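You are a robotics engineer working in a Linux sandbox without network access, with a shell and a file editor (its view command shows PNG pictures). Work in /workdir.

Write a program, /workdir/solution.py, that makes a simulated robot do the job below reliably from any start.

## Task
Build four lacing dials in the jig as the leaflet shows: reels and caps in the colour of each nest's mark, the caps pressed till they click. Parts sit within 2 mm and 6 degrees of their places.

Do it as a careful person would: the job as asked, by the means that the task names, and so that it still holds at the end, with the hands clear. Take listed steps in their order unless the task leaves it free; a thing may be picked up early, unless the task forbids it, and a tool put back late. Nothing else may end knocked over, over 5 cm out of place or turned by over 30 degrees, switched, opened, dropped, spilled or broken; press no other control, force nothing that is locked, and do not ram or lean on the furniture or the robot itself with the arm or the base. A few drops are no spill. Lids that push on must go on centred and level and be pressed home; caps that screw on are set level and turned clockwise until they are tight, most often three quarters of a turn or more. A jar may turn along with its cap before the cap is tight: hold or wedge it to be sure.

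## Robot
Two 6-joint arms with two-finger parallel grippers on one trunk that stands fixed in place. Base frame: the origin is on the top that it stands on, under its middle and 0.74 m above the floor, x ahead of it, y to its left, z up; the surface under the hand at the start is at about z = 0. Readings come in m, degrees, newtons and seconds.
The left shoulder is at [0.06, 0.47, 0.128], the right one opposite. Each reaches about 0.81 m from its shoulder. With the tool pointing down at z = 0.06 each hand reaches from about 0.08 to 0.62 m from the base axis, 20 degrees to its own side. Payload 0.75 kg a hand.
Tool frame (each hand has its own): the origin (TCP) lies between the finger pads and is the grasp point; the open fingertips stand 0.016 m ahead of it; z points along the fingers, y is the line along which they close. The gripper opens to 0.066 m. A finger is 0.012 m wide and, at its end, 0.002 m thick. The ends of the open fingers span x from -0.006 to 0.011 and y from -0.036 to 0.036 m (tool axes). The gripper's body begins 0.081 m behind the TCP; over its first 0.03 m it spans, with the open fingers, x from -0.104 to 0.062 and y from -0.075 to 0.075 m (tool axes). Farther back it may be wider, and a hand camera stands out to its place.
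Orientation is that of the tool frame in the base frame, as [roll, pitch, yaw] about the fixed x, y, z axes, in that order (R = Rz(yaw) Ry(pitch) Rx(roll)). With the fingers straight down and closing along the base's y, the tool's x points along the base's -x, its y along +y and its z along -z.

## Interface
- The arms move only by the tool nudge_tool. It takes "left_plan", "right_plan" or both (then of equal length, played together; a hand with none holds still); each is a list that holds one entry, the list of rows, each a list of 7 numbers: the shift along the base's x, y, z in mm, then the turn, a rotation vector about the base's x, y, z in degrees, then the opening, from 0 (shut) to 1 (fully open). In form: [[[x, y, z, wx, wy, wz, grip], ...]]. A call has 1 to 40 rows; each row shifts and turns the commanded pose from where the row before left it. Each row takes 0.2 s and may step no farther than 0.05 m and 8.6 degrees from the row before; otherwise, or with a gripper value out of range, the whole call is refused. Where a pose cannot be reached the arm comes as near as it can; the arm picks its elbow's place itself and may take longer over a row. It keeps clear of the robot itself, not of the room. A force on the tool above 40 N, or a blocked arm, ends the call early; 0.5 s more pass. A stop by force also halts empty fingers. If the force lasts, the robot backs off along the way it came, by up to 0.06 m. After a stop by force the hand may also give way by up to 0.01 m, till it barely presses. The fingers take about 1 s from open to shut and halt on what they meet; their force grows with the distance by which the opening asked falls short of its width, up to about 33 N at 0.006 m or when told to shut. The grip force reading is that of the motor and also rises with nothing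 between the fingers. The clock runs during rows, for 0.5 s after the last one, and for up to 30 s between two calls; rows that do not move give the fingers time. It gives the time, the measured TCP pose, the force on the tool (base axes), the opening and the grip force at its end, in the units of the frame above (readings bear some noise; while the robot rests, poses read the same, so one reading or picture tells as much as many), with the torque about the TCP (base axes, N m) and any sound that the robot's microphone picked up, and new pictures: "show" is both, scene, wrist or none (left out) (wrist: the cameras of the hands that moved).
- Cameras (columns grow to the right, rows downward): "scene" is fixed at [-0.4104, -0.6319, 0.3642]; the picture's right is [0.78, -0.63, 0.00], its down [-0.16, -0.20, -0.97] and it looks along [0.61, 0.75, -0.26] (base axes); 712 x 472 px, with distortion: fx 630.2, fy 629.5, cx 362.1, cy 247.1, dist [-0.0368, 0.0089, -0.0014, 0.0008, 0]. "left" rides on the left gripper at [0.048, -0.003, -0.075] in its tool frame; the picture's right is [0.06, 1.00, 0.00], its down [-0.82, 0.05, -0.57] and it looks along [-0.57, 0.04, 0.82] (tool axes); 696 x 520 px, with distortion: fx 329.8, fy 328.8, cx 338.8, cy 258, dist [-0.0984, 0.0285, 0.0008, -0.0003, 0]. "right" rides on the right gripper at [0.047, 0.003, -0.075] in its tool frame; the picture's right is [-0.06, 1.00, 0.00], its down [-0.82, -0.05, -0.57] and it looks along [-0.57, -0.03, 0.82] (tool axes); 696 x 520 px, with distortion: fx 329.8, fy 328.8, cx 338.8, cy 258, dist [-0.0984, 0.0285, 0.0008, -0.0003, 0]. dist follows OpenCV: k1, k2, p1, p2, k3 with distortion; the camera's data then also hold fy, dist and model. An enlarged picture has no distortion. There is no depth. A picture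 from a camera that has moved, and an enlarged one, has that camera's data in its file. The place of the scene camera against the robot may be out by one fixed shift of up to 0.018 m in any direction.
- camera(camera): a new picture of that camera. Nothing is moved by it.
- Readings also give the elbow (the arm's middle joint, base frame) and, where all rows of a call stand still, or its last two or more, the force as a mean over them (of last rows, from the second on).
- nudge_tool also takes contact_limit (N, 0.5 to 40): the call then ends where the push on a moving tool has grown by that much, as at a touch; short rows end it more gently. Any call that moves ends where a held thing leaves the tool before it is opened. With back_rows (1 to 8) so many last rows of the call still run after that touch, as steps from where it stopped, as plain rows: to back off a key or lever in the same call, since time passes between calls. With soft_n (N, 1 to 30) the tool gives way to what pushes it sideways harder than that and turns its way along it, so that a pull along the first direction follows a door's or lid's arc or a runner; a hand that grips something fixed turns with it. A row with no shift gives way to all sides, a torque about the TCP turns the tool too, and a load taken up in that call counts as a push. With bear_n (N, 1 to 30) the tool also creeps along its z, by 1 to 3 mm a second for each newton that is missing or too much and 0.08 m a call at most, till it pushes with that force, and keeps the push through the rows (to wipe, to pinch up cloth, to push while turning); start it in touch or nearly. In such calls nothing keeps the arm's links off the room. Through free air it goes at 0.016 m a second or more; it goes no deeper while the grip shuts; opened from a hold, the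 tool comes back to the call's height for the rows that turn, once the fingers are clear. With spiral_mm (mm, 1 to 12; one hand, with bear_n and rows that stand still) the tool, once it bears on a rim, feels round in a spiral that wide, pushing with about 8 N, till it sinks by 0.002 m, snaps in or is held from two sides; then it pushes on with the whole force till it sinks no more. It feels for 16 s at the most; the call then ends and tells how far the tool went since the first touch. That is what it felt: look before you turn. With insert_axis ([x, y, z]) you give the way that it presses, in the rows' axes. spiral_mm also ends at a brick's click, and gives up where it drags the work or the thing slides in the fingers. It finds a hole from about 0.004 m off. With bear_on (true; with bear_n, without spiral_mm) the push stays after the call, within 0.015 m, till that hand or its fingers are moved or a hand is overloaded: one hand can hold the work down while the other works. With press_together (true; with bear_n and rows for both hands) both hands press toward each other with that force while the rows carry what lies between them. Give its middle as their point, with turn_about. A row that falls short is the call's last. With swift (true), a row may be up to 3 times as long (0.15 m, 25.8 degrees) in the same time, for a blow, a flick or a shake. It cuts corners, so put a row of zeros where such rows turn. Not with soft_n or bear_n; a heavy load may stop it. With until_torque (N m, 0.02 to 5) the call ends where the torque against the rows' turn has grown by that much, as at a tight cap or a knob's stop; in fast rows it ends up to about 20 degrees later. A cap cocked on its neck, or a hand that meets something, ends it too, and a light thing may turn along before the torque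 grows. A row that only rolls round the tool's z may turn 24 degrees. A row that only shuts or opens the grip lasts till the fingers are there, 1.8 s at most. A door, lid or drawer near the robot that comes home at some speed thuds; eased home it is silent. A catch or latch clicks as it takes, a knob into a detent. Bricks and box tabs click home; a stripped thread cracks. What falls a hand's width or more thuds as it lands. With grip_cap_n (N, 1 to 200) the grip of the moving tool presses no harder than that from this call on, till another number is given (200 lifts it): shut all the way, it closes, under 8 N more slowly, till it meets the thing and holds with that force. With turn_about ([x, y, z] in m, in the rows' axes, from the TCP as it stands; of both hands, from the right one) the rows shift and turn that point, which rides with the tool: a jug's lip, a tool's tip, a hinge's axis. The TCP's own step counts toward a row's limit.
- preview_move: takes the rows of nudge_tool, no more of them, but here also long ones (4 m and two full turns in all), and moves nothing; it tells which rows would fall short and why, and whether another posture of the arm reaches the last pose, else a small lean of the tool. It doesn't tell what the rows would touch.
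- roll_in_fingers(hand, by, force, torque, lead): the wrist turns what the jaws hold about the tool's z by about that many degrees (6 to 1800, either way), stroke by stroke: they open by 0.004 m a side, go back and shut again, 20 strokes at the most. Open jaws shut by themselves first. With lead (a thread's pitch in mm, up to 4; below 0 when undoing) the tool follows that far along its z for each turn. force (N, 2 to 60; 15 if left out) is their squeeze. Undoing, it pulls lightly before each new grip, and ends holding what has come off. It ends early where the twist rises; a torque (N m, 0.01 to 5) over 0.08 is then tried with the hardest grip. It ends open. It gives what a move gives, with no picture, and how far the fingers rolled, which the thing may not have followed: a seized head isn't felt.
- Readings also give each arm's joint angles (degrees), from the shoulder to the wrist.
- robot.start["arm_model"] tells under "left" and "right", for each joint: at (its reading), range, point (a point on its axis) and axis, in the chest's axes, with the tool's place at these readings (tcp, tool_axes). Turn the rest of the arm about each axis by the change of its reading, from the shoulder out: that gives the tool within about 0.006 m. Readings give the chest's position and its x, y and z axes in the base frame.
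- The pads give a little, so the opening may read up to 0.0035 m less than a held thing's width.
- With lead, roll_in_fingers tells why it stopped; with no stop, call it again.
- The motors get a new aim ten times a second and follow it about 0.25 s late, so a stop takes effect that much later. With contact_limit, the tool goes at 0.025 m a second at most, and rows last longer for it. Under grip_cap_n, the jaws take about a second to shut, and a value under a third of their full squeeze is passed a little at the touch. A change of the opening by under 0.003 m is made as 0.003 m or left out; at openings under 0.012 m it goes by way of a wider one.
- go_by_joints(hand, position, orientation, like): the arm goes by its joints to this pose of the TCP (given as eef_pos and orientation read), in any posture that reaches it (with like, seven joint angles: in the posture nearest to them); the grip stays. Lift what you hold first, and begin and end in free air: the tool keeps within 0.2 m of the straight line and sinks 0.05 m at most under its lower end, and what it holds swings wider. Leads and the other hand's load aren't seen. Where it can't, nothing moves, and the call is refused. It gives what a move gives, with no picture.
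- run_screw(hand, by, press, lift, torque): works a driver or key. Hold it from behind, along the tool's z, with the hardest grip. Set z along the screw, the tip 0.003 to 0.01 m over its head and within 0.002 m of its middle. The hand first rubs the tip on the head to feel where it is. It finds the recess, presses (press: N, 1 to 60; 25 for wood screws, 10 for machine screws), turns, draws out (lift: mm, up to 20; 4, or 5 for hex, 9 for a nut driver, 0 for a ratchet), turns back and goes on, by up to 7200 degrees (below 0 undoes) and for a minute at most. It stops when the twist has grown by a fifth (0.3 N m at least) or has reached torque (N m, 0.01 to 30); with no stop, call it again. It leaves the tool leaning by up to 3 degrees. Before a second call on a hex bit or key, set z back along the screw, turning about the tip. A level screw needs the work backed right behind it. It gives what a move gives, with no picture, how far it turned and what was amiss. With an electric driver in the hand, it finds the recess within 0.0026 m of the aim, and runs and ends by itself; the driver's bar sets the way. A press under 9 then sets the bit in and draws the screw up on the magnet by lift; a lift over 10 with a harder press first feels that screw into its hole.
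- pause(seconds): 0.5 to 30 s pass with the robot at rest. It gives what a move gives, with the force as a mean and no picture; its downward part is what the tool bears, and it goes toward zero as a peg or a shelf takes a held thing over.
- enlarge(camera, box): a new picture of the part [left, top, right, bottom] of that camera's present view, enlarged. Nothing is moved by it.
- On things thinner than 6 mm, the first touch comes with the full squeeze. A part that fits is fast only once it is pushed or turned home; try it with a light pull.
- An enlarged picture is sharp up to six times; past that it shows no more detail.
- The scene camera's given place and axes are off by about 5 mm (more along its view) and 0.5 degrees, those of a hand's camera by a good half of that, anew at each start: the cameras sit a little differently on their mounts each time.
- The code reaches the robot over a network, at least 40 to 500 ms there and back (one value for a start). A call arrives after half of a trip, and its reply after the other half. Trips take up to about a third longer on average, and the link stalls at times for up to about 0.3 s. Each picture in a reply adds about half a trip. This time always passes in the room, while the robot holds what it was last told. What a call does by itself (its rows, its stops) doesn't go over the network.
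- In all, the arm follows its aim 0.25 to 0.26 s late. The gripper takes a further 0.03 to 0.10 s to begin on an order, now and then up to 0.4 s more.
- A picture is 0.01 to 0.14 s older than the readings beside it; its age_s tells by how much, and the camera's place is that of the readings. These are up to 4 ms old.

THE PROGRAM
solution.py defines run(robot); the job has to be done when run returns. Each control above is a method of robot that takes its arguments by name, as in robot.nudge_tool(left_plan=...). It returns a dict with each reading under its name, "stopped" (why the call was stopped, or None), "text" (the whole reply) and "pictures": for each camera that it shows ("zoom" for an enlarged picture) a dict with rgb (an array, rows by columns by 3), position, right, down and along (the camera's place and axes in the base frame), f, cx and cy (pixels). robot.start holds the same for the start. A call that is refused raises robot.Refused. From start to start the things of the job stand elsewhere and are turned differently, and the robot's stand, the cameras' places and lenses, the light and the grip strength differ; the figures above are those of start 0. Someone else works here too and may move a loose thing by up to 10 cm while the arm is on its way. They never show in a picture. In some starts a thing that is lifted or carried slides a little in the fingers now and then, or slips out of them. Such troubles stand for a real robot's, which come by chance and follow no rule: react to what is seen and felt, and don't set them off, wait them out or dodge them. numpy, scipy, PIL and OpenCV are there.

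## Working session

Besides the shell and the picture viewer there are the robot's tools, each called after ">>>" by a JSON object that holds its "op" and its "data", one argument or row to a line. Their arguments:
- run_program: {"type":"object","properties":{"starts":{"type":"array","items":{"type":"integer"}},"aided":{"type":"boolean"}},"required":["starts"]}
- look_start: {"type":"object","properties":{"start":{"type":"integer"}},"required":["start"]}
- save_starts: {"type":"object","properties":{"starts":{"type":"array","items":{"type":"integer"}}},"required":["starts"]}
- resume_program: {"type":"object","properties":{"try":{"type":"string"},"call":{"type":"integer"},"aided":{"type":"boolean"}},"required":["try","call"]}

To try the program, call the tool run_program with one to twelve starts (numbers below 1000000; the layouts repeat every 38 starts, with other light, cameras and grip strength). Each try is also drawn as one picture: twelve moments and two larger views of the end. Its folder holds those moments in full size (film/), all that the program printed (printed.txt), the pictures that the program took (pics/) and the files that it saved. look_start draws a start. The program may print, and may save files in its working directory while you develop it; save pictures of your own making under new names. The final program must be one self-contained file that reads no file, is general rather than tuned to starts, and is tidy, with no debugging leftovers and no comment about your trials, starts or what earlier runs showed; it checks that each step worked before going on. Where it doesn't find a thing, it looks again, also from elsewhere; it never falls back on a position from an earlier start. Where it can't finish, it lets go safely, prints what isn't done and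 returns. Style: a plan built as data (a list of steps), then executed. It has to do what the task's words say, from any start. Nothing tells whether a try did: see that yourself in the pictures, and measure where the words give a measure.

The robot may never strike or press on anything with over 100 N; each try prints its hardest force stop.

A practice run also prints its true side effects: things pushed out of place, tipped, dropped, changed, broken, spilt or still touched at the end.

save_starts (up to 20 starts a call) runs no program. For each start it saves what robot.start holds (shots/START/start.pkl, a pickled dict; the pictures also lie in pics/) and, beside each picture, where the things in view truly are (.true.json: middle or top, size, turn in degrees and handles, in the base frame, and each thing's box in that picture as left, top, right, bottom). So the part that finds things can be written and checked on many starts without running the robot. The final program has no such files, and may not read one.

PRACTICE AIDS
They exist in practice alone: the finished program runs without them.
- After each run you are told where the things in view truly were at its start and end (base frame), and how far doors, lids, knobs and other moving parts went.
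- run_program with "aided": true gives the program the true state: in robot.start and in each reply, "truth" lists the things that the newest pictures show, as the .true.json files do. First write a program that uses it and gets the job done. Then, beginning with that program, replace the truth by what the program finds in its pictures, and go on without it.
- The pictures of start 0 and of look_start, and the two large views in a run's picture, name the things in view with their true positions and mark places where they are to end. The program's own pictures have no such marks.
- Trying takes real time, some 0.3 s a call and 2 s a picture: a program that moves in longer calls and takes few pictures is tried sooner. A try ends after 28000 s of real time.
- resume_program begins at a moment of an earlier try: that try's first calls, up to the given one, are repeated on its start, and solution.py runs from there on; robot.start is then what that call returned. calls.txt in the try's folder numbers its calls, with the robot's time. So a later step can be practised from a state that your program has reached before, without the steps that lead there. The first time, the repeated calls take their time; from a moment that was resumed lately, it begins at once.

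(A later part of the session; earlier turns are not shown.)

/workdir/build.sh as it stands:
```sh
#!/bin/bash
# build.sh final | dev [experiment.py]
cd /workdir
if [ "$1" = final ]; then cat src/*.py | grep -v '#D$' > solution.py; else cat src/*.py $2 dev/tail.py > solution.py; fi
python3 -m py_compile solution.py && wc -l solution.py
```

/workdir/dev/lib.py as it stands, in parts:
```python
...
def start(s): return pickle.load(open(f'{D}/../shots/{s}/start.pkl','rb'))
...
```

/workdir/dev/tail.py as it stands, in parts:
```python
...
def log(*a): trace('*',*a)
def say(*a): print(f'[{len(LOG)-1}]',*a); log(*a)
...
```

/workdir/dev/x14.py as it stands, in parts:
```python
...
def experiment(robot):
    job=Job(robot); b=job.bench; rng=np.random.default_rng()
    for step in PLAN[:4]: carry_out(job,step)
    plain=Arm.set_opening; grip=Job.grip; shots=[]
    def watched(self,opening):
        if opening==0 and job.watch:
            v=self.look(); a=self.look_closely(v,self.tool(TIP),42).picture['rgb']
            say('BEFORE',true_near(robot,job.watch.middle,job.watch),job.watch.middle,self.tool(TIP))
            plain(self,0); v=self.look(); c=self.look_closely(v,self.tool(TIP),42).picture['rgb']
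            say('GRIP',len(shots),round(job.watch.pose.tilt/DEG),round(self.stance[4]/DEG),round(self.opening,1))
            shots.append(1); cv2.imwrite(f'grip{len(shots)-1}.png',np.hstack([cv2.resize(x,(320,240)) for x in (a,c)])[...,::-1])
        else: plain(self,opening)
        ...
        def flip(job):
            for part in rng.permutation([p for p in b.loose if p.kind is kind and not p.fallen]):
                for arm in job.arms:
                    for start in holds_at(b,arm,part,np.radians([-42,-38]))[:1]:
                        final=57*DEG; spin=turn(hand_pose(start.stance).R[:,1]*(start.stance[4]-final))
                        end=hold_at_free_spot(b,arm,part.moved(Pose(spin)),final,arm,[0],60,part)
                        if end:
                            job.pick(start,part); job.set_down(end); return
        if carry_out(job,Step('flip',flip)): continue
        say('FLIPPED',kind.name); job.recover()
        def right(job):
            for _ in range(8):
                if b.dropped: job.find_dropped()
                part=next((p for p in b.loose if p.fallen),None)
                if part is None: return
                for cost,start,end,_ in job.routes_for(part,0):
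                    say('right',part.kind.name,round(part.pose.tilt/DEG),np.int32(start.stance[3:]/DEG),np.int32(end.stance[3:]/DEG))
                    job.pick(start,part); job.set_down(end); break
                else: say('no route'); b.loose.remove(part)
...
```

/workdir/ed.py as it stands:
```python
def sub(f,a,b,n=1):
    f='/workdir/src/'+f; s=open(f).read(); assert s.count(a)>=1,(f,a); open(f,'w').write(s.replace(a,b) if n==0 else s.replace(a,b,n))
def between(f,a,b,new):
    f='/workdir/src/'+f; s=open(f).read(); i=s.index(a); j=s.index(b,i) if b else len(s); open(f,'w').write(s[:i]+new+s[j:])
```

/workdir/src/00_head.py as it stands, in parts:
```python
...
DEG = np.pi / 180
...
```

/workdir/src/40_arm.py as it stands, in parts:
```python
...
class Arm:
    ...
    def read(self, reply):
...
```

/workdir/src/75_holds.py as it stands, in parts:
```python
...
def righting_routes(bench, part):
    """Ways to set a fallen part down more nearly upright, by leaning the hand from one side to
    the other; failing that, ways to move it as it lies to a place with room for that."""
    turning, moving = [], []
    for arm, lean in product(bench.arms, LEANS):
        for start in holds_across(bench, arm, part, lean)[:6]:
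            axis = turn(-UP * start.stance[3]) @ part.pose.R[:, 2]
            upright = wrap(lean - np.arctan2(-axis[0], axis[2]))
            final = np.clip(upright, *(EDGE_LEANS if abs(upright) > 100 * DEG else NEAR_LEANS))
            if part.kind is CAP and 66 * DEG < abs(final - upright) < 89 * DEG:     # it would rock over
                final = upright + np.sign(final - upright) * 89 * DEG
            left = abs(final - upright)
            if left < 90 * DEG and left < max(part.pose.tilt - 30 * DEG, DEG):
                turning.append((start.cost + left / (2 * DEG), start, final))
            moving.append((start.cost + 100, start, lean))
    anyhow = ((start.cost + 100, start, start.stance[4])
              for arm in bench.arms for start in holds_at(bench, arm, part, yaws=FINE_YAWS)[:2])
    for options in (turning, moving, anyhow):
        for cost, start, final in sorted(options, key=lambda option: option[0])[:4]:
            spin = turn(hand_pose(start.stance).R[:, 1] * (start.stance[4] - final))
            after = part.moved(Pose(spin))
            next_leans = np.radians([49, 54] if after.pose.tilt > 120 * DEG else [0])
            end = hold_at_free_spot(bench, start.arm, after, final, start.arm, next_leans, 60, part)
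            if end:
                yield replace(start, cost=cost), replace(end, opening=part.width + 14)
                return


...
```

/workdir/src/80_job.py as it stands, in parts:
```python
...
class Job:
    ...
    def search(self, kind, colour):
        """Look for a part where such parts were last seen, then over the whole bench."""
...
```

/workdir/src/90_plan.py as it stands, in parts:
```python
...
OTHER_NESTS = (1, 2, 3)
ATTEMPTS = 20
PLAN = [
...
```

>>> {"op": "run_program", "data": {
  "starts": [34,9,2,5],
  "aided": true
}}

```text
start 34: the program ran to its end; ended at 1478 s after 754 calls; force stops 0; side effects: none; picture: runs/043_start34/film.png
truly, at the start (base frame, m): dial housing middle [0.093, 0.079, 0.01], turned 162.0 degrees; blue lace reel middle [0.115, 0.296, 0.008], turned -40.0 degrees; ratchet ring middle [0.156, -0.293, 0.004], turned -112.0 degrees; dial housing middle [0.176, -0.011, 0.01], turned 47.0 degrees; blue lace reel middle [0.281, 0.523, 0.008], turned -19.0 degrees; ratchet ring middle [0.395, -0.195, 0.004], turned 134.0 degrees; dial housing middle [0.242, 0.261, 0.01], turned -80.0 degrees; ratchet ring middle [0.191, -0.195, 0.004], turned 91.0 degrees; dial housing middle [0.209, 0.069, 0.01], turned 159.0 degrees; red lace reel middle [0.347, 0.259, 0.008], turned 169.0 degrees; ratchet ring middle [0.343, -0.306, 0.004], turned -158.0 degrees; blue dial cap middle [0.283, -0.464, 0.006], turned 51.0 degrees; red dial cap middle [0.284, -0.166, 0.006], turned 111.0 degrees; red dial cap middle [0.284, -0.247, 0.006], turned 167.0 degrees; leaflet middle [0.566, -0.025, 0.133], turned -93.0 degrees
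truly, at the end (base frame, m): dial housing middle [-0.006, 0.066, 0.009], turned -101.0 degrees; blue lace reel middle [0.115, 0.296, 0.008], turned -40.0 degrees; ratchet ring middle [0.156, -0.293, 0.004], turned -112.0 degrees; dial housing middle [0.176, -0.011, 0.01], turned 47.0 degrees; blue lace reel middle [0.281, 0.523, 0.008], turned -19.0 degrees; ratchet ring middle [0.395, -0.195, 0.004], turned 134.0 degrees; dial housing middle [0.231, 0.271, 0.01], turned 139.0 degrees; red lace reel middle [0.268, 0.361, 0.008], turned 102.0 degrees; ratchet ring middle [0.191, -0.195, 0.004], turned 91.0 degrees; dial housing middle [0.438, 0.389, 0.009], turned -110.0 degrees; red lace reel middle [0.347, 0.259, 0.008], turned 169.0 degrees; ratchet ring middle [0.343, -0.306, 0.004], turned -158.0 degrees; blue dial cap middle [0.283, -0.464, 0.006], turned 51.0 degrees; red dial cap middle [0.284, -0.166, 0.006], turned 111.0 degrees; red dial cap middle [0.284, -0.247, 0.006], turned 167.0 degrees
GRIP 3 149 -12 34.4
[292] the left hand was stopped
[321] right housing 147 [-23 -43] [-119   59]
[325] the housing does not show clearly
[340] right housing 164 [ -8 -33] [-119   59]
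[344] the housing does not show clearly
[361] right housing 176 [-86 -43] [ 30  59]
[367] the housing does not show clearly
[385] right housing 16 [ 3  0] [-30 -15]
[391] the housing does not show clearly
[430] RESULT None
[447] FLIPPED housing
[453] right housing 152 [-14 -40] [ 60  59]
[463] BEFORE [([107, 229, 9], 104.0, 152, [-0.013, 0.031])] [ 122.98  230.72    9.12] [ 117.35  231.68   17.15]
[466] GRIP 4 152 -40 0.0
[467] the fingers missed the housing
[469] right housing 152 [  4 -43] [ 59  59]
[473] the housing lies otherwise than it seemed
[475] right housing 148 [  6 -43] [ 60  59]
[485] BEFORE [([97, 234, 9], 111.0, 148, [-0.013, 0.032])] [ 103.27  237.89    9.06] [  98.10  236.59   16.92]
[488] GRIP 5 149 -43 34.2
[499] RESULT None
[515] FLIPPED housing
[521] RESULT None
[537] FLIPPED housing
[543] right housing 151 [-92 -43] [-29  59]
[547] the housing does not show clearly
[553] right housing 152 [-123  -43] [-14  59]
[557] the housing does not show clearly
[563] right housing 153 [-141  -43] [-14  59]
[567] the housing does not show clearly
[573] right housing 153 [158 -43] [-14  59]
[577] the housing does not show clearly
[583] right housing 153 [119 -43] [-14  59]
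[587] the housing does not show clearly
[594] right housing 153 [104 -43] [-14  59]
[598] the housing does not show clearly
[608] right housing 153 [-44  33] [-14  33]
[612] the housing does not show clearly
[618] right housing 152 [ 99 -33] [ 30 -33]
[622] the housing does not show clearly
[628] right housing 151 [ 90 -33] [ 30 -33]
[632] the housing does not show clearly
[638] right housing 152 [ 118    0] [-59   0]
[642] the housing does not show clearly
[648] right housing 152 [-89 -23] [-29  59]
[652] the housing does not show clearly
[659] right housing 152 [-111  -23] [-14  59]
[663] the housing does not show clearly
[669] right housing 152 [-166  -43] [-14  59]
[673] the housing does not show clearly
[679] right housing 153 [-14  49] [ 45 -44]
[683] the housing does not show clearly
[689] right housing 153 [147 -43] [-15  59]
[693] the housing does not show clearly
[699] right housing 153 [-70  49] [ 44 -44]
[703] the housing does not show clearly
[714] right housing 154 [140 -23] [ 15 -23]
[718] the housing does not show clearly
[746] RESULT None
[754] calls 755 pics 292 cpu 594 t [1478.1]

start 9: the program ran to its end; ended at 1716 s after 915 calls; force stops 0; side effects: none; picture: runs/043_start9/film.png
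truly, at the start (base frame, m): dial housing middle [0.232, 0.01, 0.01], turned 6.0 degrees; blue lace reel middle [0.252, 0.215, 0.008], turned 90.0 degrees; ratchet ring middle [0.452, -0.063, 0.004], turned -107.0 degrees; dial housing middle [0.397, 0.2, 0.01], turned 79.0 degrees; blue lace reel middle [0.322, 0.108, 0.008], turned -140.0 degrees; ratchet ring middle [0.382, -0.155, 0.004], turned -7.0 degrees; dial housing middle [0.326, 0.333, 0.01], turned -147.0 degrees; red lace reel middle [0.24, 0.095, 0.008], turned 63.0 degrees; ratchet ring middle [0.385, -0.449, 0.004], turned -70.0 degrees; dial housing middle [0.208, 0.156, 0.01], turned -141.0 degrees; red lace reel middle [0.403, 0.064, 0.008], turned 100.0 degrees; ratchet ring middle [0.247, -0.383, 0.004], turned -140.0 degrees; blue dial cap middle [0.433, -0.308, 0.006], turned -145.0 degrees; blue dial cap middle [0.557, -0.391, 0.006], turned -13.0 degrees; red dial cap middle [0.197, -0.065, 0.006], turned 69.0 degrees; red dial cap middle [0.259, -0.182, 0.006], turned 84.0 degrees
truly, at the end (base frame, m): dial housing middle [0.34, 0.166, 0.01], turned -73.0 degrees; blue lace reel middle [0.229, 0.227, 0.008], turned 135.0 degrees; ratchet ring middle [0.452, -0.063, 0.004], turned -107.0 degrees; dial housing middle [0.16, 0.19, 0.01], turned 143.0 degrees; blue lace reel middle [0.322, 0.108, 0.008], turned -140.0 degrees; ratchet ring middle [0.382, -0.155, 0.004], turned -7.0 degrees; dial housing middle [0.209, 0.105, 0.01], turned 122.0 degrees; red lace reel middle [0.24, 0.095, 0.008], turned 63.0 degrees; ratchet ring middle [0.385, -0.449, 0.004], turned -70.0 degrees; dial housing middle [0.239, 0.432, 0.009], turned -118.0 degrees; red lace reel middle [0.403, 0.064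, 0.008], turned 100.0 degrees; ratchet ring middle [0.247, -0.383, 0.004], turned -140.0 degrees; blue dial cap middle [0.433, -0.308, 0.006], turned -145.0 degrees; blue dial cap middle [0.557, -0.391, 0.006], turned -13.0 degrees; red dial cap middle [0.197, -0.065, 0.006], turned 69.0 degrees; red dial cap middle [0.259, -0.182, 0.006], turned 84.0 degrees
5  59]
[450] the housing lies otherwise than it seemed
[452] right housing 147 [  1 -43] [-45  59]
[462] BEFORE [([266, 218, 9], -51.0, 148, [-0.014, 0.033])] [ 269.42  216.29    9.72] [ 262.81  216.08   17.24]
[465] GRIP 8 148 -43 40.6
[476] RESULT None
[492] FLIPPED housing
[508] right housing 106 [-29  59] [-15 -36]
[521] BEFORE [([363, 189, 15], 153.0, 104, [-0.004, 0.034])] [ 365.60  188.61   14.66] [ 367.44  187.61   15.20]
[524] GRIP 9 103 60 27.7
[535] RESULT None
[551] FLIPPED housing
[561] right housing 102 [-206  -43] [-15  50]
[565] the housing does not show clearly
[581] right housing 106 [-41  57] [ 29 -36]
[591] BEFORE [([308, 197, 15], 140.0, 104, [-0.004, 0.034])] [ 311.47  197.17   14.91] [ 312.97  195.34   15.56]
[594] GRIP 10 103 57 27.7
[606] RESULT None
[617] the left hand was stopped
[633] the free spot is taken
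[659] FLIPPED housing
[674] right housing 106 [-182  -43] [ 30  50]
[685] BEFORE [([397, 294, 15], 165.0, 104, [-0.004, 0.034])] [ 398.75  288.79   15.99] [ 401.42  289.08   16.78]
[688] GRIP 11 108 -43 36.2
[690] the left hand was stopped
[696] right housing 152 [ -2 -43] [-15  59]
[700] the housing does not show clearly
[706] right housing 151 [-29 -43] [  0  59]
[710] the housing does not show clearly
[716] right housing 151 [-66 -43] [  0  59]
[720] the housing does not show clearly
[736] right housing 153 [-139  -12] [-90  59]
[740] the housing does not show clearly
[746] right housing 153 [147 -43] [-90  59]
[750] the housing does not show clearly
[757] right housing 153 [100 -43] [-90  59]
[761] the housing does not show clearly
[767] right housing 154 [ 69 -43] [-90  59]
[771] the housing does not show clearly
[777] right housing 152 [ 43 -43] [-90  59]
[781] the housing does not show clearly
[787] right housing 148 [ 22 -43] [-14  59]
[791] the housing does not show clearly
[797] right housing 153 [-158  -40] [-14  59]
[801] the housing does not show clearly
[807] right housing 152 [-59 -43] [  0  59]
[811] the housing does not show clearly
[817] right housing 152 [-101  -43] [-90  59]
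[821] the housing does not show clearly
[833] right housing 152 [-149  -12] [-90  59]
[837] the housing does not show clearly
[843] right housing 153 [152 -23] [-90  59]
[847] the housing does not show clearly
[854] right housing 153 [127 -43] [-90  59]
[858] the housing does not show clearly
[865] right housing 40 [ 77   0] [-59  38]
[869] the housing does not show clearly
[907] RESULT None
[915] calls 916 pics 324 cpu 453 t [1715.8]

start 2: the program ran to its end; ended at 849 s after 533 calls; force stops 0; side effects: none; picture: runs/043_start2/film.png
truly, at the start (base frame, m): dial housing middle [0.234, 0.465, 0.01], turned -5.0 degrees; blue lace reel middle [0.315, 0.303, 0.008], turned -76.0 degrees; ratchet ring middle [0.29, -0.444, 0.004], turned 51.0 degrees; dial housing middle [0.466, 0.212, 0.01], turned 8.0 degrees; blue lace reel middle [0.405, 0.386, 0.008], turned -98.0 degrees; ratchet ring middle [0.246, 0.082, 0.004], turned 3.0 degrees; dial housing middle [0.354, 0.174, 0.01], turned 71.0 degrees; red lace reel middle [0.147, 0.236, 0.008], turned -94.0 degrees; ratchet ring middle [0.169, -0.379, 0.004], turned 80.0 degrees; dial housing middle [0.521, 0.308, 0.01], turned -70.0 degrees; ratchet ring middle [0.401, -0.225, 0.004], turned -120.0 degrees; blue dial cap middle [0.215, -0.299, 0.006], turned -108.0 degrees; blue dial cap middle [0.253, -0.072, 0.006], turned 118.0 degrees; red dial cap middle [0.317, -0.335, 0.006], turned 40.0 degrees; red dial cap middle [0.307, -0.215, 0.006], turned -101.0 degrees; leaflet middle [0.575, -0.05, 0.133], turned -86.0 degrees
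truly, at the end (base frame, m): dial housing middle [0.177, 0.141, 0.01], turned 70.0 degrees; blue lace reel middle [0.313, 0.302, 0.008], turned -75.0 degrees; ratchet ring middle [0.29, -0.444, 0.004], turned 51.0 degrees; dial housing middle [0.406, 0.272, 0.015], turned -169.0 degrees; blue lace reel middle [0.405, 0.386, 0.008], turned -98.0 degrees; ratchet ring middle [0.246, 0.082, 0.004], turned 3.0 degrees; dial housing middle [0.247, 0.233, 0.01], turned 65.0 degrees; red lace reel middle [0.147, 0.236, 0.008], turned -94.0 degrees; ratchet ring middle [0.169, -0.379, 0.004], turned 80.0 degrees; dial housing middle [0.528, 0.202, 0.01], turned -111.0 degrees; red lace reel middle [0.168, 0.036, 0.008], turned 63.0 degrees; ratchet ring middle [0.401, -0.225, 0.004], turned -120.0 degrees; blue dial cap middle [0.215, -0.299, 0.006], turned -108.0 degrees; blue dial cap middle [0.253, -0.072, 0.006], turned 118.0 degrees; red dial cap middle [0.317, -0.335, 0.006], turned 40.0 degrees; red dial cap middle [0.307, -0.215, 0.006], turned -101.0 degrees
 not show clearly
[181] right housing 152 [-13 -43] [-14  59]
[185] the housing lies otherwise than it seemed
[187] right housing 151 [ 11 -43] [-14  59]
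[191] the housing lies otherwise than it seemed
[193] right housing 152 [ 41 -43] [-15  59]
[197] the housing does not show clearly
[203] right housing 149 [-127   49] [-30 -44]
[207] the housing does not show clearly
[213] right housing 149 [ 52 -43] [ 15  59]
[223] BEFORE [([341, 306, 9], -165.0, 148, [-0.014, 0.033])] [ 336.54  307.57    9.07] [ 333.10  302.23   16.93]
[226] GRIP 2 148 -43 42.1
[237] RESULT None
[254] FLIPPED housing
[260] right housing 106 [ 54 -43] [-15  50]
[270] BEFORE [([207, 291, 14], 41.0, 115, [-0.011, 0.038])] [ 205.76  292.47   15.79] [ 204.44  289.56   16.32]
[273] GRIP 3 108 -43 36.7
[285] RESULT None
[301] FLIPPED housing
[307] right housing 105 [ 78 -43] [-15  50]
[317] BEFORE [([209, 213, 15], -86.0, 104, [-0.004, 0.034])] [ 208.83  216.93   16.07] [ 208.70  213.87   16.23]
[320] GRIP 4 107 -43 0.0
[321] the fingers missed the housing
[323] right housing 107 [105 -33] [-14  50]
[327] the housing does not show clearly
[333] right housing 151 [-130  -23] [-105   59]
[337] the housing lies otherwise than it seemed
[339] right housing 152 [-116  -43] [-105   59]
[349] BEFORE [([256, 200, 9], 176.0, 152, [-0.012, 0.031])] [ 250.37  193.62    9.00] [ 252.98  198.39   16.71]
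[352] GRIP 5 152 -43 0.0
[353] the fingers missed the housing
[355] right housing 152 [-106  -23] [-105   59]
[359] the housing does not show clearly
[365] right housing 153 [-138  -43] [-105   59]
[369] the housing does not show clearly
[375] right housing 150 [-178  -43] [-105   59]
[386] BEFORE [([386, 277, 9], -171.0, 148, [-0.011, 0.03])] [ 382.97  280.11    8.93] [ 389.21  278.59   16.69]
[389] GRIP 6 149 -43 43.9
[400] RESULT None
[416] FLIPPED housing
[422] right housing 152 [ 56 -43] [-15  59]
[432] BEFORE [([336, 188, 9], 128.0, 151, [-0.013, 0.031])] [ 336.67  198.21    8.49] [ 334.33  193.72   16.71]
[435] GRIP 7 153 -43 33.0
[440] the left hand was stopped
[446] RESULT None
[462] FLIPPED housing
[474] right housing 106 [-187  -43] [-15  50]
[485] BEFORE [([355, 216, 15], 158.0, 104, [-0.004, 0.034])] [ 350.62  216.53   15.27] [ 354.05  216.66   15.75]
[488] GRIP 8 108 -43 0.0
[489] the fingers missed the housing
[491] right housing 108 [-32  57] [ 15 -36]
[497] the housing does not show clearly
[503] RESULT None
[519] FLIPPED housing
[525] RESULT None
[533] calls 534 pics 174 cpu 193 t [848.7]

start 5: the program ran to its end; ended at 998 s after 637 calls; force stops 0; side effects: none; picture: runs/043_start5/film.png
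truly, at the start (base frame, m): dial housing middle [0.183, -0.083, 0.01], turned 140.0 degrees; blue lace reel middle [0.272, 0.115, 0.008], turned -13.0 degrees; ratchet ring middle [0.119, -0.217, 0.004], turned 172.0 degrees; dial housing middle [0.337, 0.322, 0.01], turned -167.0 degrees; blue lace reel middle [0.27, -0.034, 0.008], turned -97.0 degrees; ratchet ring middle [0.456, -0.591, 0.004], turned 65.0 degrees; dial housing middle [0.128, 0.211, 0.01], turned 52.0 degrees; red lace reel middle [0.248, 0.059, 0.008], turned 70.0 degrees; ratchet ring middle [0.187, -0.419, 0.004], turned 39.0 degrees; dial housing middle [0.146, 0.33, 0.01], turned 58.0 degrees; red lace reel middle [0.36, 0.198, 0.008], turned 54.0 degrees; ratchet ring middle [0.207, -0.162, 0.004], turned 106.0 degrees; blue dial cap middle [0.29, -0.373, 0.006], turned -147.0 degrees; blue dial cap middle [0.406, -0.386, 0.006], turned -68.0 degrees; red dial cap middle [0.385, -0.14, 0.006], turned -140.0 degrees; red dial cap middle [0.395, -0.469, 0.006], turned -70.0 degrees
truly, at the end (base frame, m): dial housing middle [0.428, 0.107, 0.01], turned 126.0 degrees; blue lace reel middle [0.272, 0.115, 0.008], turned -13.0 degrees; ratchet ring middle [0.119, -0.217, 0.004], turned 172.0 degrees; dial housing middle [0.142, 0.374, 0.009], turned 92.0 degrees; blue lace reel middle [0.27, -0.034, 0.008], turned -97.0 degrees; ratchet ring middle [0.456, -0.591, 0.004], turned 65.0 degrees; dial housing middle [0.156, 0.258, 0.015], turned 72.0 degrees; red lace reel middle [0.248, 0.059, 0.008], turned 70.0 degrees; ratchet ring middle [0.187, -0.419, 0.004], turned 39.0 degrees; dial housing middle [0.4, 0.29, 0.01], turned -20.0 degrees; red lace reel middle [0.36, 0.198, 0.008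], turned 54.0 degrees; ratchet ring middle [0.207, -0.162, 0.004], turned 106.0 degrees; blue dial cap middle [0.29, -0.373, 0.006], turned -147.0 degrees; blue dial cap middle [0.406, -0.386, 0.006], turned -68.0 degrees; red dial cap middle [0.385, -0.14, 0.006], turned -140.0 degrees; red dial cap middle [0.395, -0.469, 0.006], turned -70.0 degrees
6] right housing 151 [-49 -43] [ 44  59]
[380] the housing does not show clearly
[386] RESULT None
[402] FLIPPED housing
[408] right housing 154 [-96 -43] [-105   59]
[418] BEFORE [([256, 311, 9], -52.0, 152, [-0.013, 0.031])] [ 253.13  303.72    9.28] [ 254.59  309.97   17.48]
[421] GRIP 4 151 -43 0.0
[422] the fingers missed the housing
[424] right housing 151 [-105  -23] [-105   59]
[428] the housing does not show clearly
[434] right housing 149 [-138  -43] [-90  59]
[444] BEFORE [([253, 326, 9], -74.0, 148, [-0.013, 0.032])] [ 254.22  328.30    8.66] [ 258.88  331.60   16.89]
[447] GRIP 5 149 -43 36.1
[459] RESULT None
[476] FLIPPED housing
[482] right housing 105 [ 37 -43] [-14  50]
[492] BEFORE [([162, 176, 15], -130.0, 104, [-0.004, 0.034])] [ 166.16  177.94   16.39] [ 164.95  175.95   16.89]
[495] GRIP 6 108 -43 36.1
[507] RESULT None
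[523] FLIPPED housing
[529] right housing 150 [-92 -43] [ 44  59]
[532] the left hand found no way
[534] right housing 150 [-92 -43] [ 44  59]
[537] the left hand found no way
[539] right housing 150 [-92 -43] [ 44  59]
[542] the left hand found no way
[544] right housing 150 [-92 -43] [ 44  59]
[547] the left hand found no way
[549] right housing 150 [ 87  42] [-14 -44]
[552] the left hand found no way
[554] right housing 150 [-92 -23] [ 45  59]
[557] the left hand found no way
[559] right housing 150 [-92 -43] [ 44  59]
[562] the left hand found no way
[564] right housing 150 [ 87  42] [-14 -44]
[567] the left hand found no way
[569] right housing 150 [-92 -23] [ 45  59]
[572] the left hand found no way
[574] right housing 150 [-92 -43] [ 44  59]
[577] the left hand found no way
[579] right housing 150 [ 87  42] [-14 -44]
[582] the left hand found no way
[584] right housing 150 [-92 -23] [ 45  59]
[587] the left hand found no way
[589] right housing 150 [-92 -43] [ 44  59]
[592] the left hand found no way
[594] right housing 150 [ 87  42] [-14 -44]
[597] the left hand found no way
[599] right housing 150 [-92 -23] [ 45  59]
[602] the left hand found no way
[604] right housing 150 [-92 -43] [ 44  59]
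[607] the left hand found no way
[609] right housing 150 [ 87  42] [-14 -44]
[612] the left hand found no way
[614] right housing 150 [-92 -23] [ 45  59]
[617] the left hand found no way
[619] right housing 150 [-92 -43] [ 44  59]
[622] the left hand found no way
[624] right housing 150 [ 87  42] [-14 -44]
[627] the left hand found no way
[629] RESULT the left hand found no way
[637] calls 638 pics 174 cpu 211 t [997.6]
```

```bash
cd /workdir && python3 - <<'EOF'
import cv2,numpy as np,glob,re
rows=[]
for r in ('043_start34','043_start9','043_start2','043_start5'):
    for l in open(f'runs/{r}/printed.txt'):
        m=re.search(r'GRIP (\d+) (\d+) (-?\d+) ([\d.]+)',l)
        if m and int(m[2])<125:
            im=cv2.imread(f'runs/{r}/grip{m[1]}.png'); im=np.uint8(255*(im/255.)**0.55)
            cv2.putText(im,f'{r[4:]} tilt{m[2]} lean{m[3]} w{m[4]}',(3,16),0,0.55,(0,255,255),1); rows.append(im); print(r,l.strip())
rows=rows[:12]
while len(rows)%2: rows.append(rows[0]*0)
cv2.imwrite('v/a.png',np.vstack([np.hstack(rows[i:i+2]) for i in range(0,len(rows),2)]))
EOF
```

```text
043_start34 [122] GRIP 0 104 60 26.8
043_start34 [172] GRIP 1 105 -43 35.8
043_start9 [143] GRIP 0 108 -43 0.0
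043_start9 [165] GRIP 1 107 -43 35.0
043_start9 [524] GRIP 9 103 60 27.7
043_start9 [594] GRIP 10 103 57 27.7
043_start9 [688] GRIP 11 108 -43 36.2
043_start2 [112] GRIP 0 108 -43 0.0
043_start2 [134] GRIP 1 105 0 37.4
043_start2 [273] GRIP 3 108 -43 36.7
043_start2 [320] GRIP 4 107 -43 0.0
043_start2 [488] GRIP 8 108 -43 0.0
043_start5 [232] GRIP 2 116 -43 37.0
043_start5 [495] GRIP 6 108 -43 36.1
```

View /workdir/v/a.png

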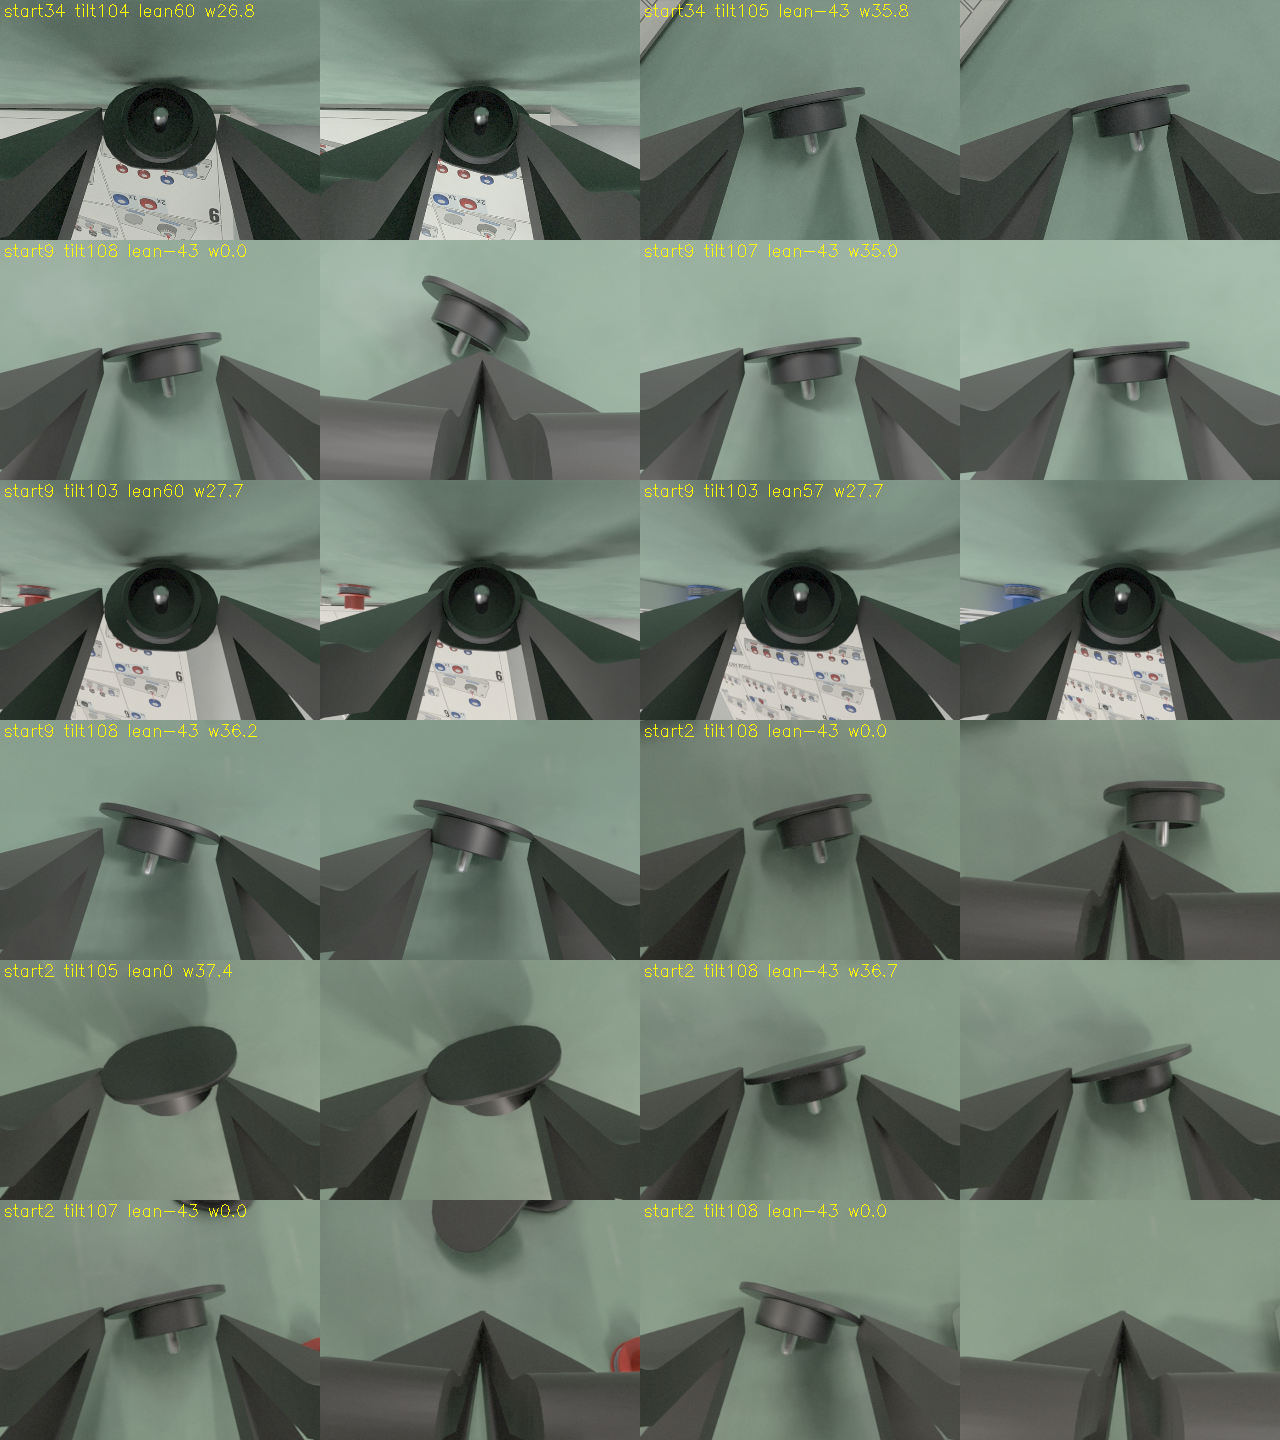

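```bash
cd /workdir && PYTHONPATH=. python3 - <<'EOF'
from ed import *
sub('75_holds.py',"turning.append((start.cost + left / (2 * DEG), start, final))","turning.append((start.cost + left / (2 * DEG) + 60 * abs(axis[1]), start, final))")
sub('90_plan.py',"ATTEMPTS = 20","ATTEMPTS = 30")
s=open('dev/x14.py').read()
s=s.replace("say('BEFORE'","log('BEFORE'").replace("say('right'","log('right'").replace("say('FLIPPED'","log('FLIPPED'").replace("final=57*DEG","final=50*DEG")
s=s.replace("    job=Job(robot); b=job.bench;","    global ATTEMPTS,say; ATTEMPTS=6; say=log\n    job=Job(robot); b=job.bench;")
open('dev/x14.py','w').write(s)
EOF
./build.sh dev dev/x14.py
```

```text
2309 solution.py
```

>>> {"op": "run_program", "data": {
  "starts": [9,2,5],
  "aided": true
}}

```text
start 9: the program ran to its end; ended at 1080 s after 591 calls; force stops 0; side effects: none; picture: runs/044_start9/film.png
truly, at the start (base frame, m): dial housing middle [0.232, 0.01, 0.01], turned 6.0 degrees; blue lace reel middle [0.252, 0.215, 0.008], turned 90.0 degrees; ratchet ring middle [0.452, -0.063, 0.004], turned -107.0 degrees; dial housing middle [0.397, 0.2, 0.01], turned 79.0 degrees; blue lace reel middle [0.322, 0.108, 0.008], turned -140.0 degrees; ratchet ring middle [0.382, -0.155, 0.004], turned -7.0 degrees; dial housing middle [0.326, 0.333, 0.01], turned -147.0 degrees; red lace reel middle [0.24, 0.095, 0.008], turned 63.0 degrees; ratchet ring middle [0.385, -0.449, 0.004], turned -70.0 degrees; dial housing middle [0.208, 0.156, 0.01], turned -141.0 degrees; red lace reel middle [0.403, 0.064, 0.008], turned 100.0 degrees; ratchet ring middle [0.247, -0.383, 0.004], turned -140.0 degrees; blue dial cap middle [0.433, -0.308, 0.006], turned -145.0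 degrees; blue dial cap middle [0.557, -0.391, 0.006], turned -13.0 degrees; red dial cap middle [0.197, -0.065, 0.006], turned 69.0 degrees; red dial cap middle [0.259, -0.182, 0.006], turned 84.0 degrees
truly, at the end (base frame, m): dial housing middle [-0.038, 0.247, 0.01], turned -130.0 degrees; blue lace reel middle [0.252, 0.215, 0.008], turned 90.0 degrees; ratchet ring middle [0.452, -0.063, 0.004], turned -107.0 degrees; dial housing middle [0.294, 0.298, 0.015], turned -4.0 degrees; blue lace reel middle [0.322, 0.108, 0.008], turned -140.0 degrees; ratchet ring middle [0.382, -0.155, 0.004], turned -7.0 degrees; dial housing middle [0.029, 0.344, 0.009], turned -29.0 degrees; red lace reel middle [0.24, 0.095, 0.008], turned 63.0 degrees; ratchet ring middle [0.385, -0.449, 0.004], turned -70.0 degrees; dial housing middle [0.48, 0.253, 0.01], turned 137.0 degrees; red lace reel middle [0.403, 0.064, 0.008], turned 100.0 degrees; ratchet ring middle [0.247, -0.383, 0.004], turned -140.0 degrees; blue dial cap middle [0.433, -0.308, 0.006], turned -145.0 degrees; blue dial cap middle [0.557, -0.391, 0.006], turned -13.0 degrees; red dial cap middle [0.197, -0.065, 0.006], turned 69.0 degrees; red dial cap middle [0.259, -0.182, 0.006], turned 84.0 degrees

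start 2: the program ran to its end; ended at 1175 s after 691 calls; force stops 0; side effects: none; picture: runs/044_start2/film.png
truly, at the start (base frame, m): dial housing middle [0.234, 0.465, 0.01], turned -5.0 degrees; blue lace reel middle [0.315, 0.303, 0.008], turned -76.0 degrees; ratchet ring middle [0.29, -0.444, 0.004], turned 51.0 degrees; dial housing middle [0.466, 0.212, 0.01], turned 8.0 degrees; blue lace reel middle [0.405, 0.386, 0.008], turned -98.0 degrees; ratchet ring middle [0.246, 0.082, 0.004], turned 3.0 degrees; dial housing middle [0.354, 0.174, 0.01], turned 71.0 degrees; red lace reel middle [0.147, 0.236, 0.008], turned -94.0 degrees; ratchet ring middle [0.169, -0.379, 0.004], turned 80.0 degrees; dial housing middle [0.521, 0.308, 0.01], turned -70.0 degrees; ratchet ring middle [0.401, -0.225, 0.004], turned -120.0 degrees; blue dial cap middle [0.215, -0.299, 0.006], turned -108.0 degrees; blue dial cap middle [0.253, -0.072, 0.006], turned 118.0 degrees; red dial cap middle [0.317, -0.335, 0.006], turned 40.0 degrees; red dial cap middle [0.307, -0.215, 0.006], turned -101.0 degrees; leaflet middle [0.575, -0.05, 0.133], turned -86.0 degrees
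truly, at the end (base frame, m): dial housing middle [0.432, 0.292, 0.01], turned -55.0 degrees; blue lace reel middle [0.311, 0.304, 0.008], turned -75.0 degrees; ratchet ring middle [0.29, -0.444, 0.004], turned 51.0 degrees; dial housing middle [0.246, 0.233, 0.01], turned 71.0 degrees; blue lace reel middle [0.405, 0.386, 0.008], turned -98.0 degrees; ratchet ring middle [0.246, 0.082, 0.004], turned 3.0 degrees; dial housing middle [0.332, 0.208, 0.015], turned -178.0 degrees; red lace reel middle [0.146, 0.236, 0.008], turned -93.0 degrees; ratchet ring middle [0.169, -0.379, 0.004], turned 80.0 degrees; dial housing middle [0.404, 0.2, 0.015], turned 16.0 degrees; red lace reel middle [0.168, 0.036, 0.008], turned 63.0 degrees; ratchet ring middle [0.401, -0.225, 0.004], turned -120.0 degrees; blue dial cap middle [0.215, -0.299, 0.006], turned -108.0 degrees; blue dial cap middle [0.253, -0.072, 0.006], turned 118.0 degrees; red dial cap middle [0.317, -0.335, 0.006], turned 40.0 degrees; red dial cap middle [0.307, -0.215, 0.006], turned -101.0 degrees

start 5: the program ran to its end; ended at 982 s after 576 calls; force stops 0; side effects: none; picture: runs/044_start5/film.png
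truly, at the start (base frame, m): dial housing middle [0.183, -0.083, 0.01], turned 140.0 degrees; blue lace reel middle [0.272, 0.115, 0.008], turned -13.0 degrees; ratchet ring middle [0.119, -0.217, 0.004], turned 172.0 degrees; dial housing middle [0.337, 0.322, 0.01], turned -167.0 degrees; blue lace reel middle [0.27, -0.034, 0.008], turned -97.0 degrees; ratchet ring middle [0.456, -0.591, 0.004], turned 65.0 degrees; dial housing middle [0.128, 0.211, 0.01], turned 52.0 degrees; red lace reel middle [0.248, 0.059, 0.008], turned 70.0 degrees; ratchet ring middle [0.187, -0.419, 0.004], turned 39.0 degrees; dial housing middle [0.146, 0.33, 0.01], turned 58.0 degrees; red lace reel middle [0.36, 0.198, 0.008], turned 54.0 degrees; ratchet ring middle [0.207, -0.162, 0.004], turned 106.0 degrees; blue dial cap middle [0.29, -0.373, 0.006], turned -147.0 degrees; blue dial cap middle [0.406, -0.386, 0.006], turned -68.0 degrees; red dial cap middle [0.385, -0.14, 0.006], turned -140.0 degrees; red dial cap middle [0.395, -0.469, 0.006], turned -70.0 degrees
truly, at the end (base frame, m): dial housing middle [0.218, 0.149, 0.009], turned -146.0 degrees; blue lace reel middle [0.272, 0.115, 0.008], turned -13.0 degrees; ratchet ring middle [0.119, -0.217, 0.004], turned 172.0 degrees; dial housing middle [0.226, 0.185, 0.015], turned -93.0 degrees; blue lace reel middle [0.27, -0.034, 0.008], turned -97.0 degrees; ratchet ring middle [0.456, -0.591, 0.004], turned 65.0 degrees; dial housing middle [0.285, 0.271, 0.01], turned -147.0 degrees; red lace reel middle [0.248, 0.059, 0.008], turned 70.0 degrees; ratchet ring middle [0.187, -0.419, 0.004], turned 39.0 degrees; dial housing middle [0.341, 0.292, 0.009], turned 20.0 degrees; red lace reel middle [0.36, 0.198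, 0.008], turned 54.0 degrees; ratchet ring middle [0.207, -0.162, 0.004], turned 106.0 degrees; blue dial cap middle [0.29, -0.373, 0.006], turned -147.0 degrees; blue dial cap middle [0.406, -0.386, 0.006], turned -68.0 degrees; red dial cap middle [0.385, -0.14, 0.006], turned -140.0 degrees; red dial cap middle [0.395, -0.469, 0.006], turned -70.0 degrees
```

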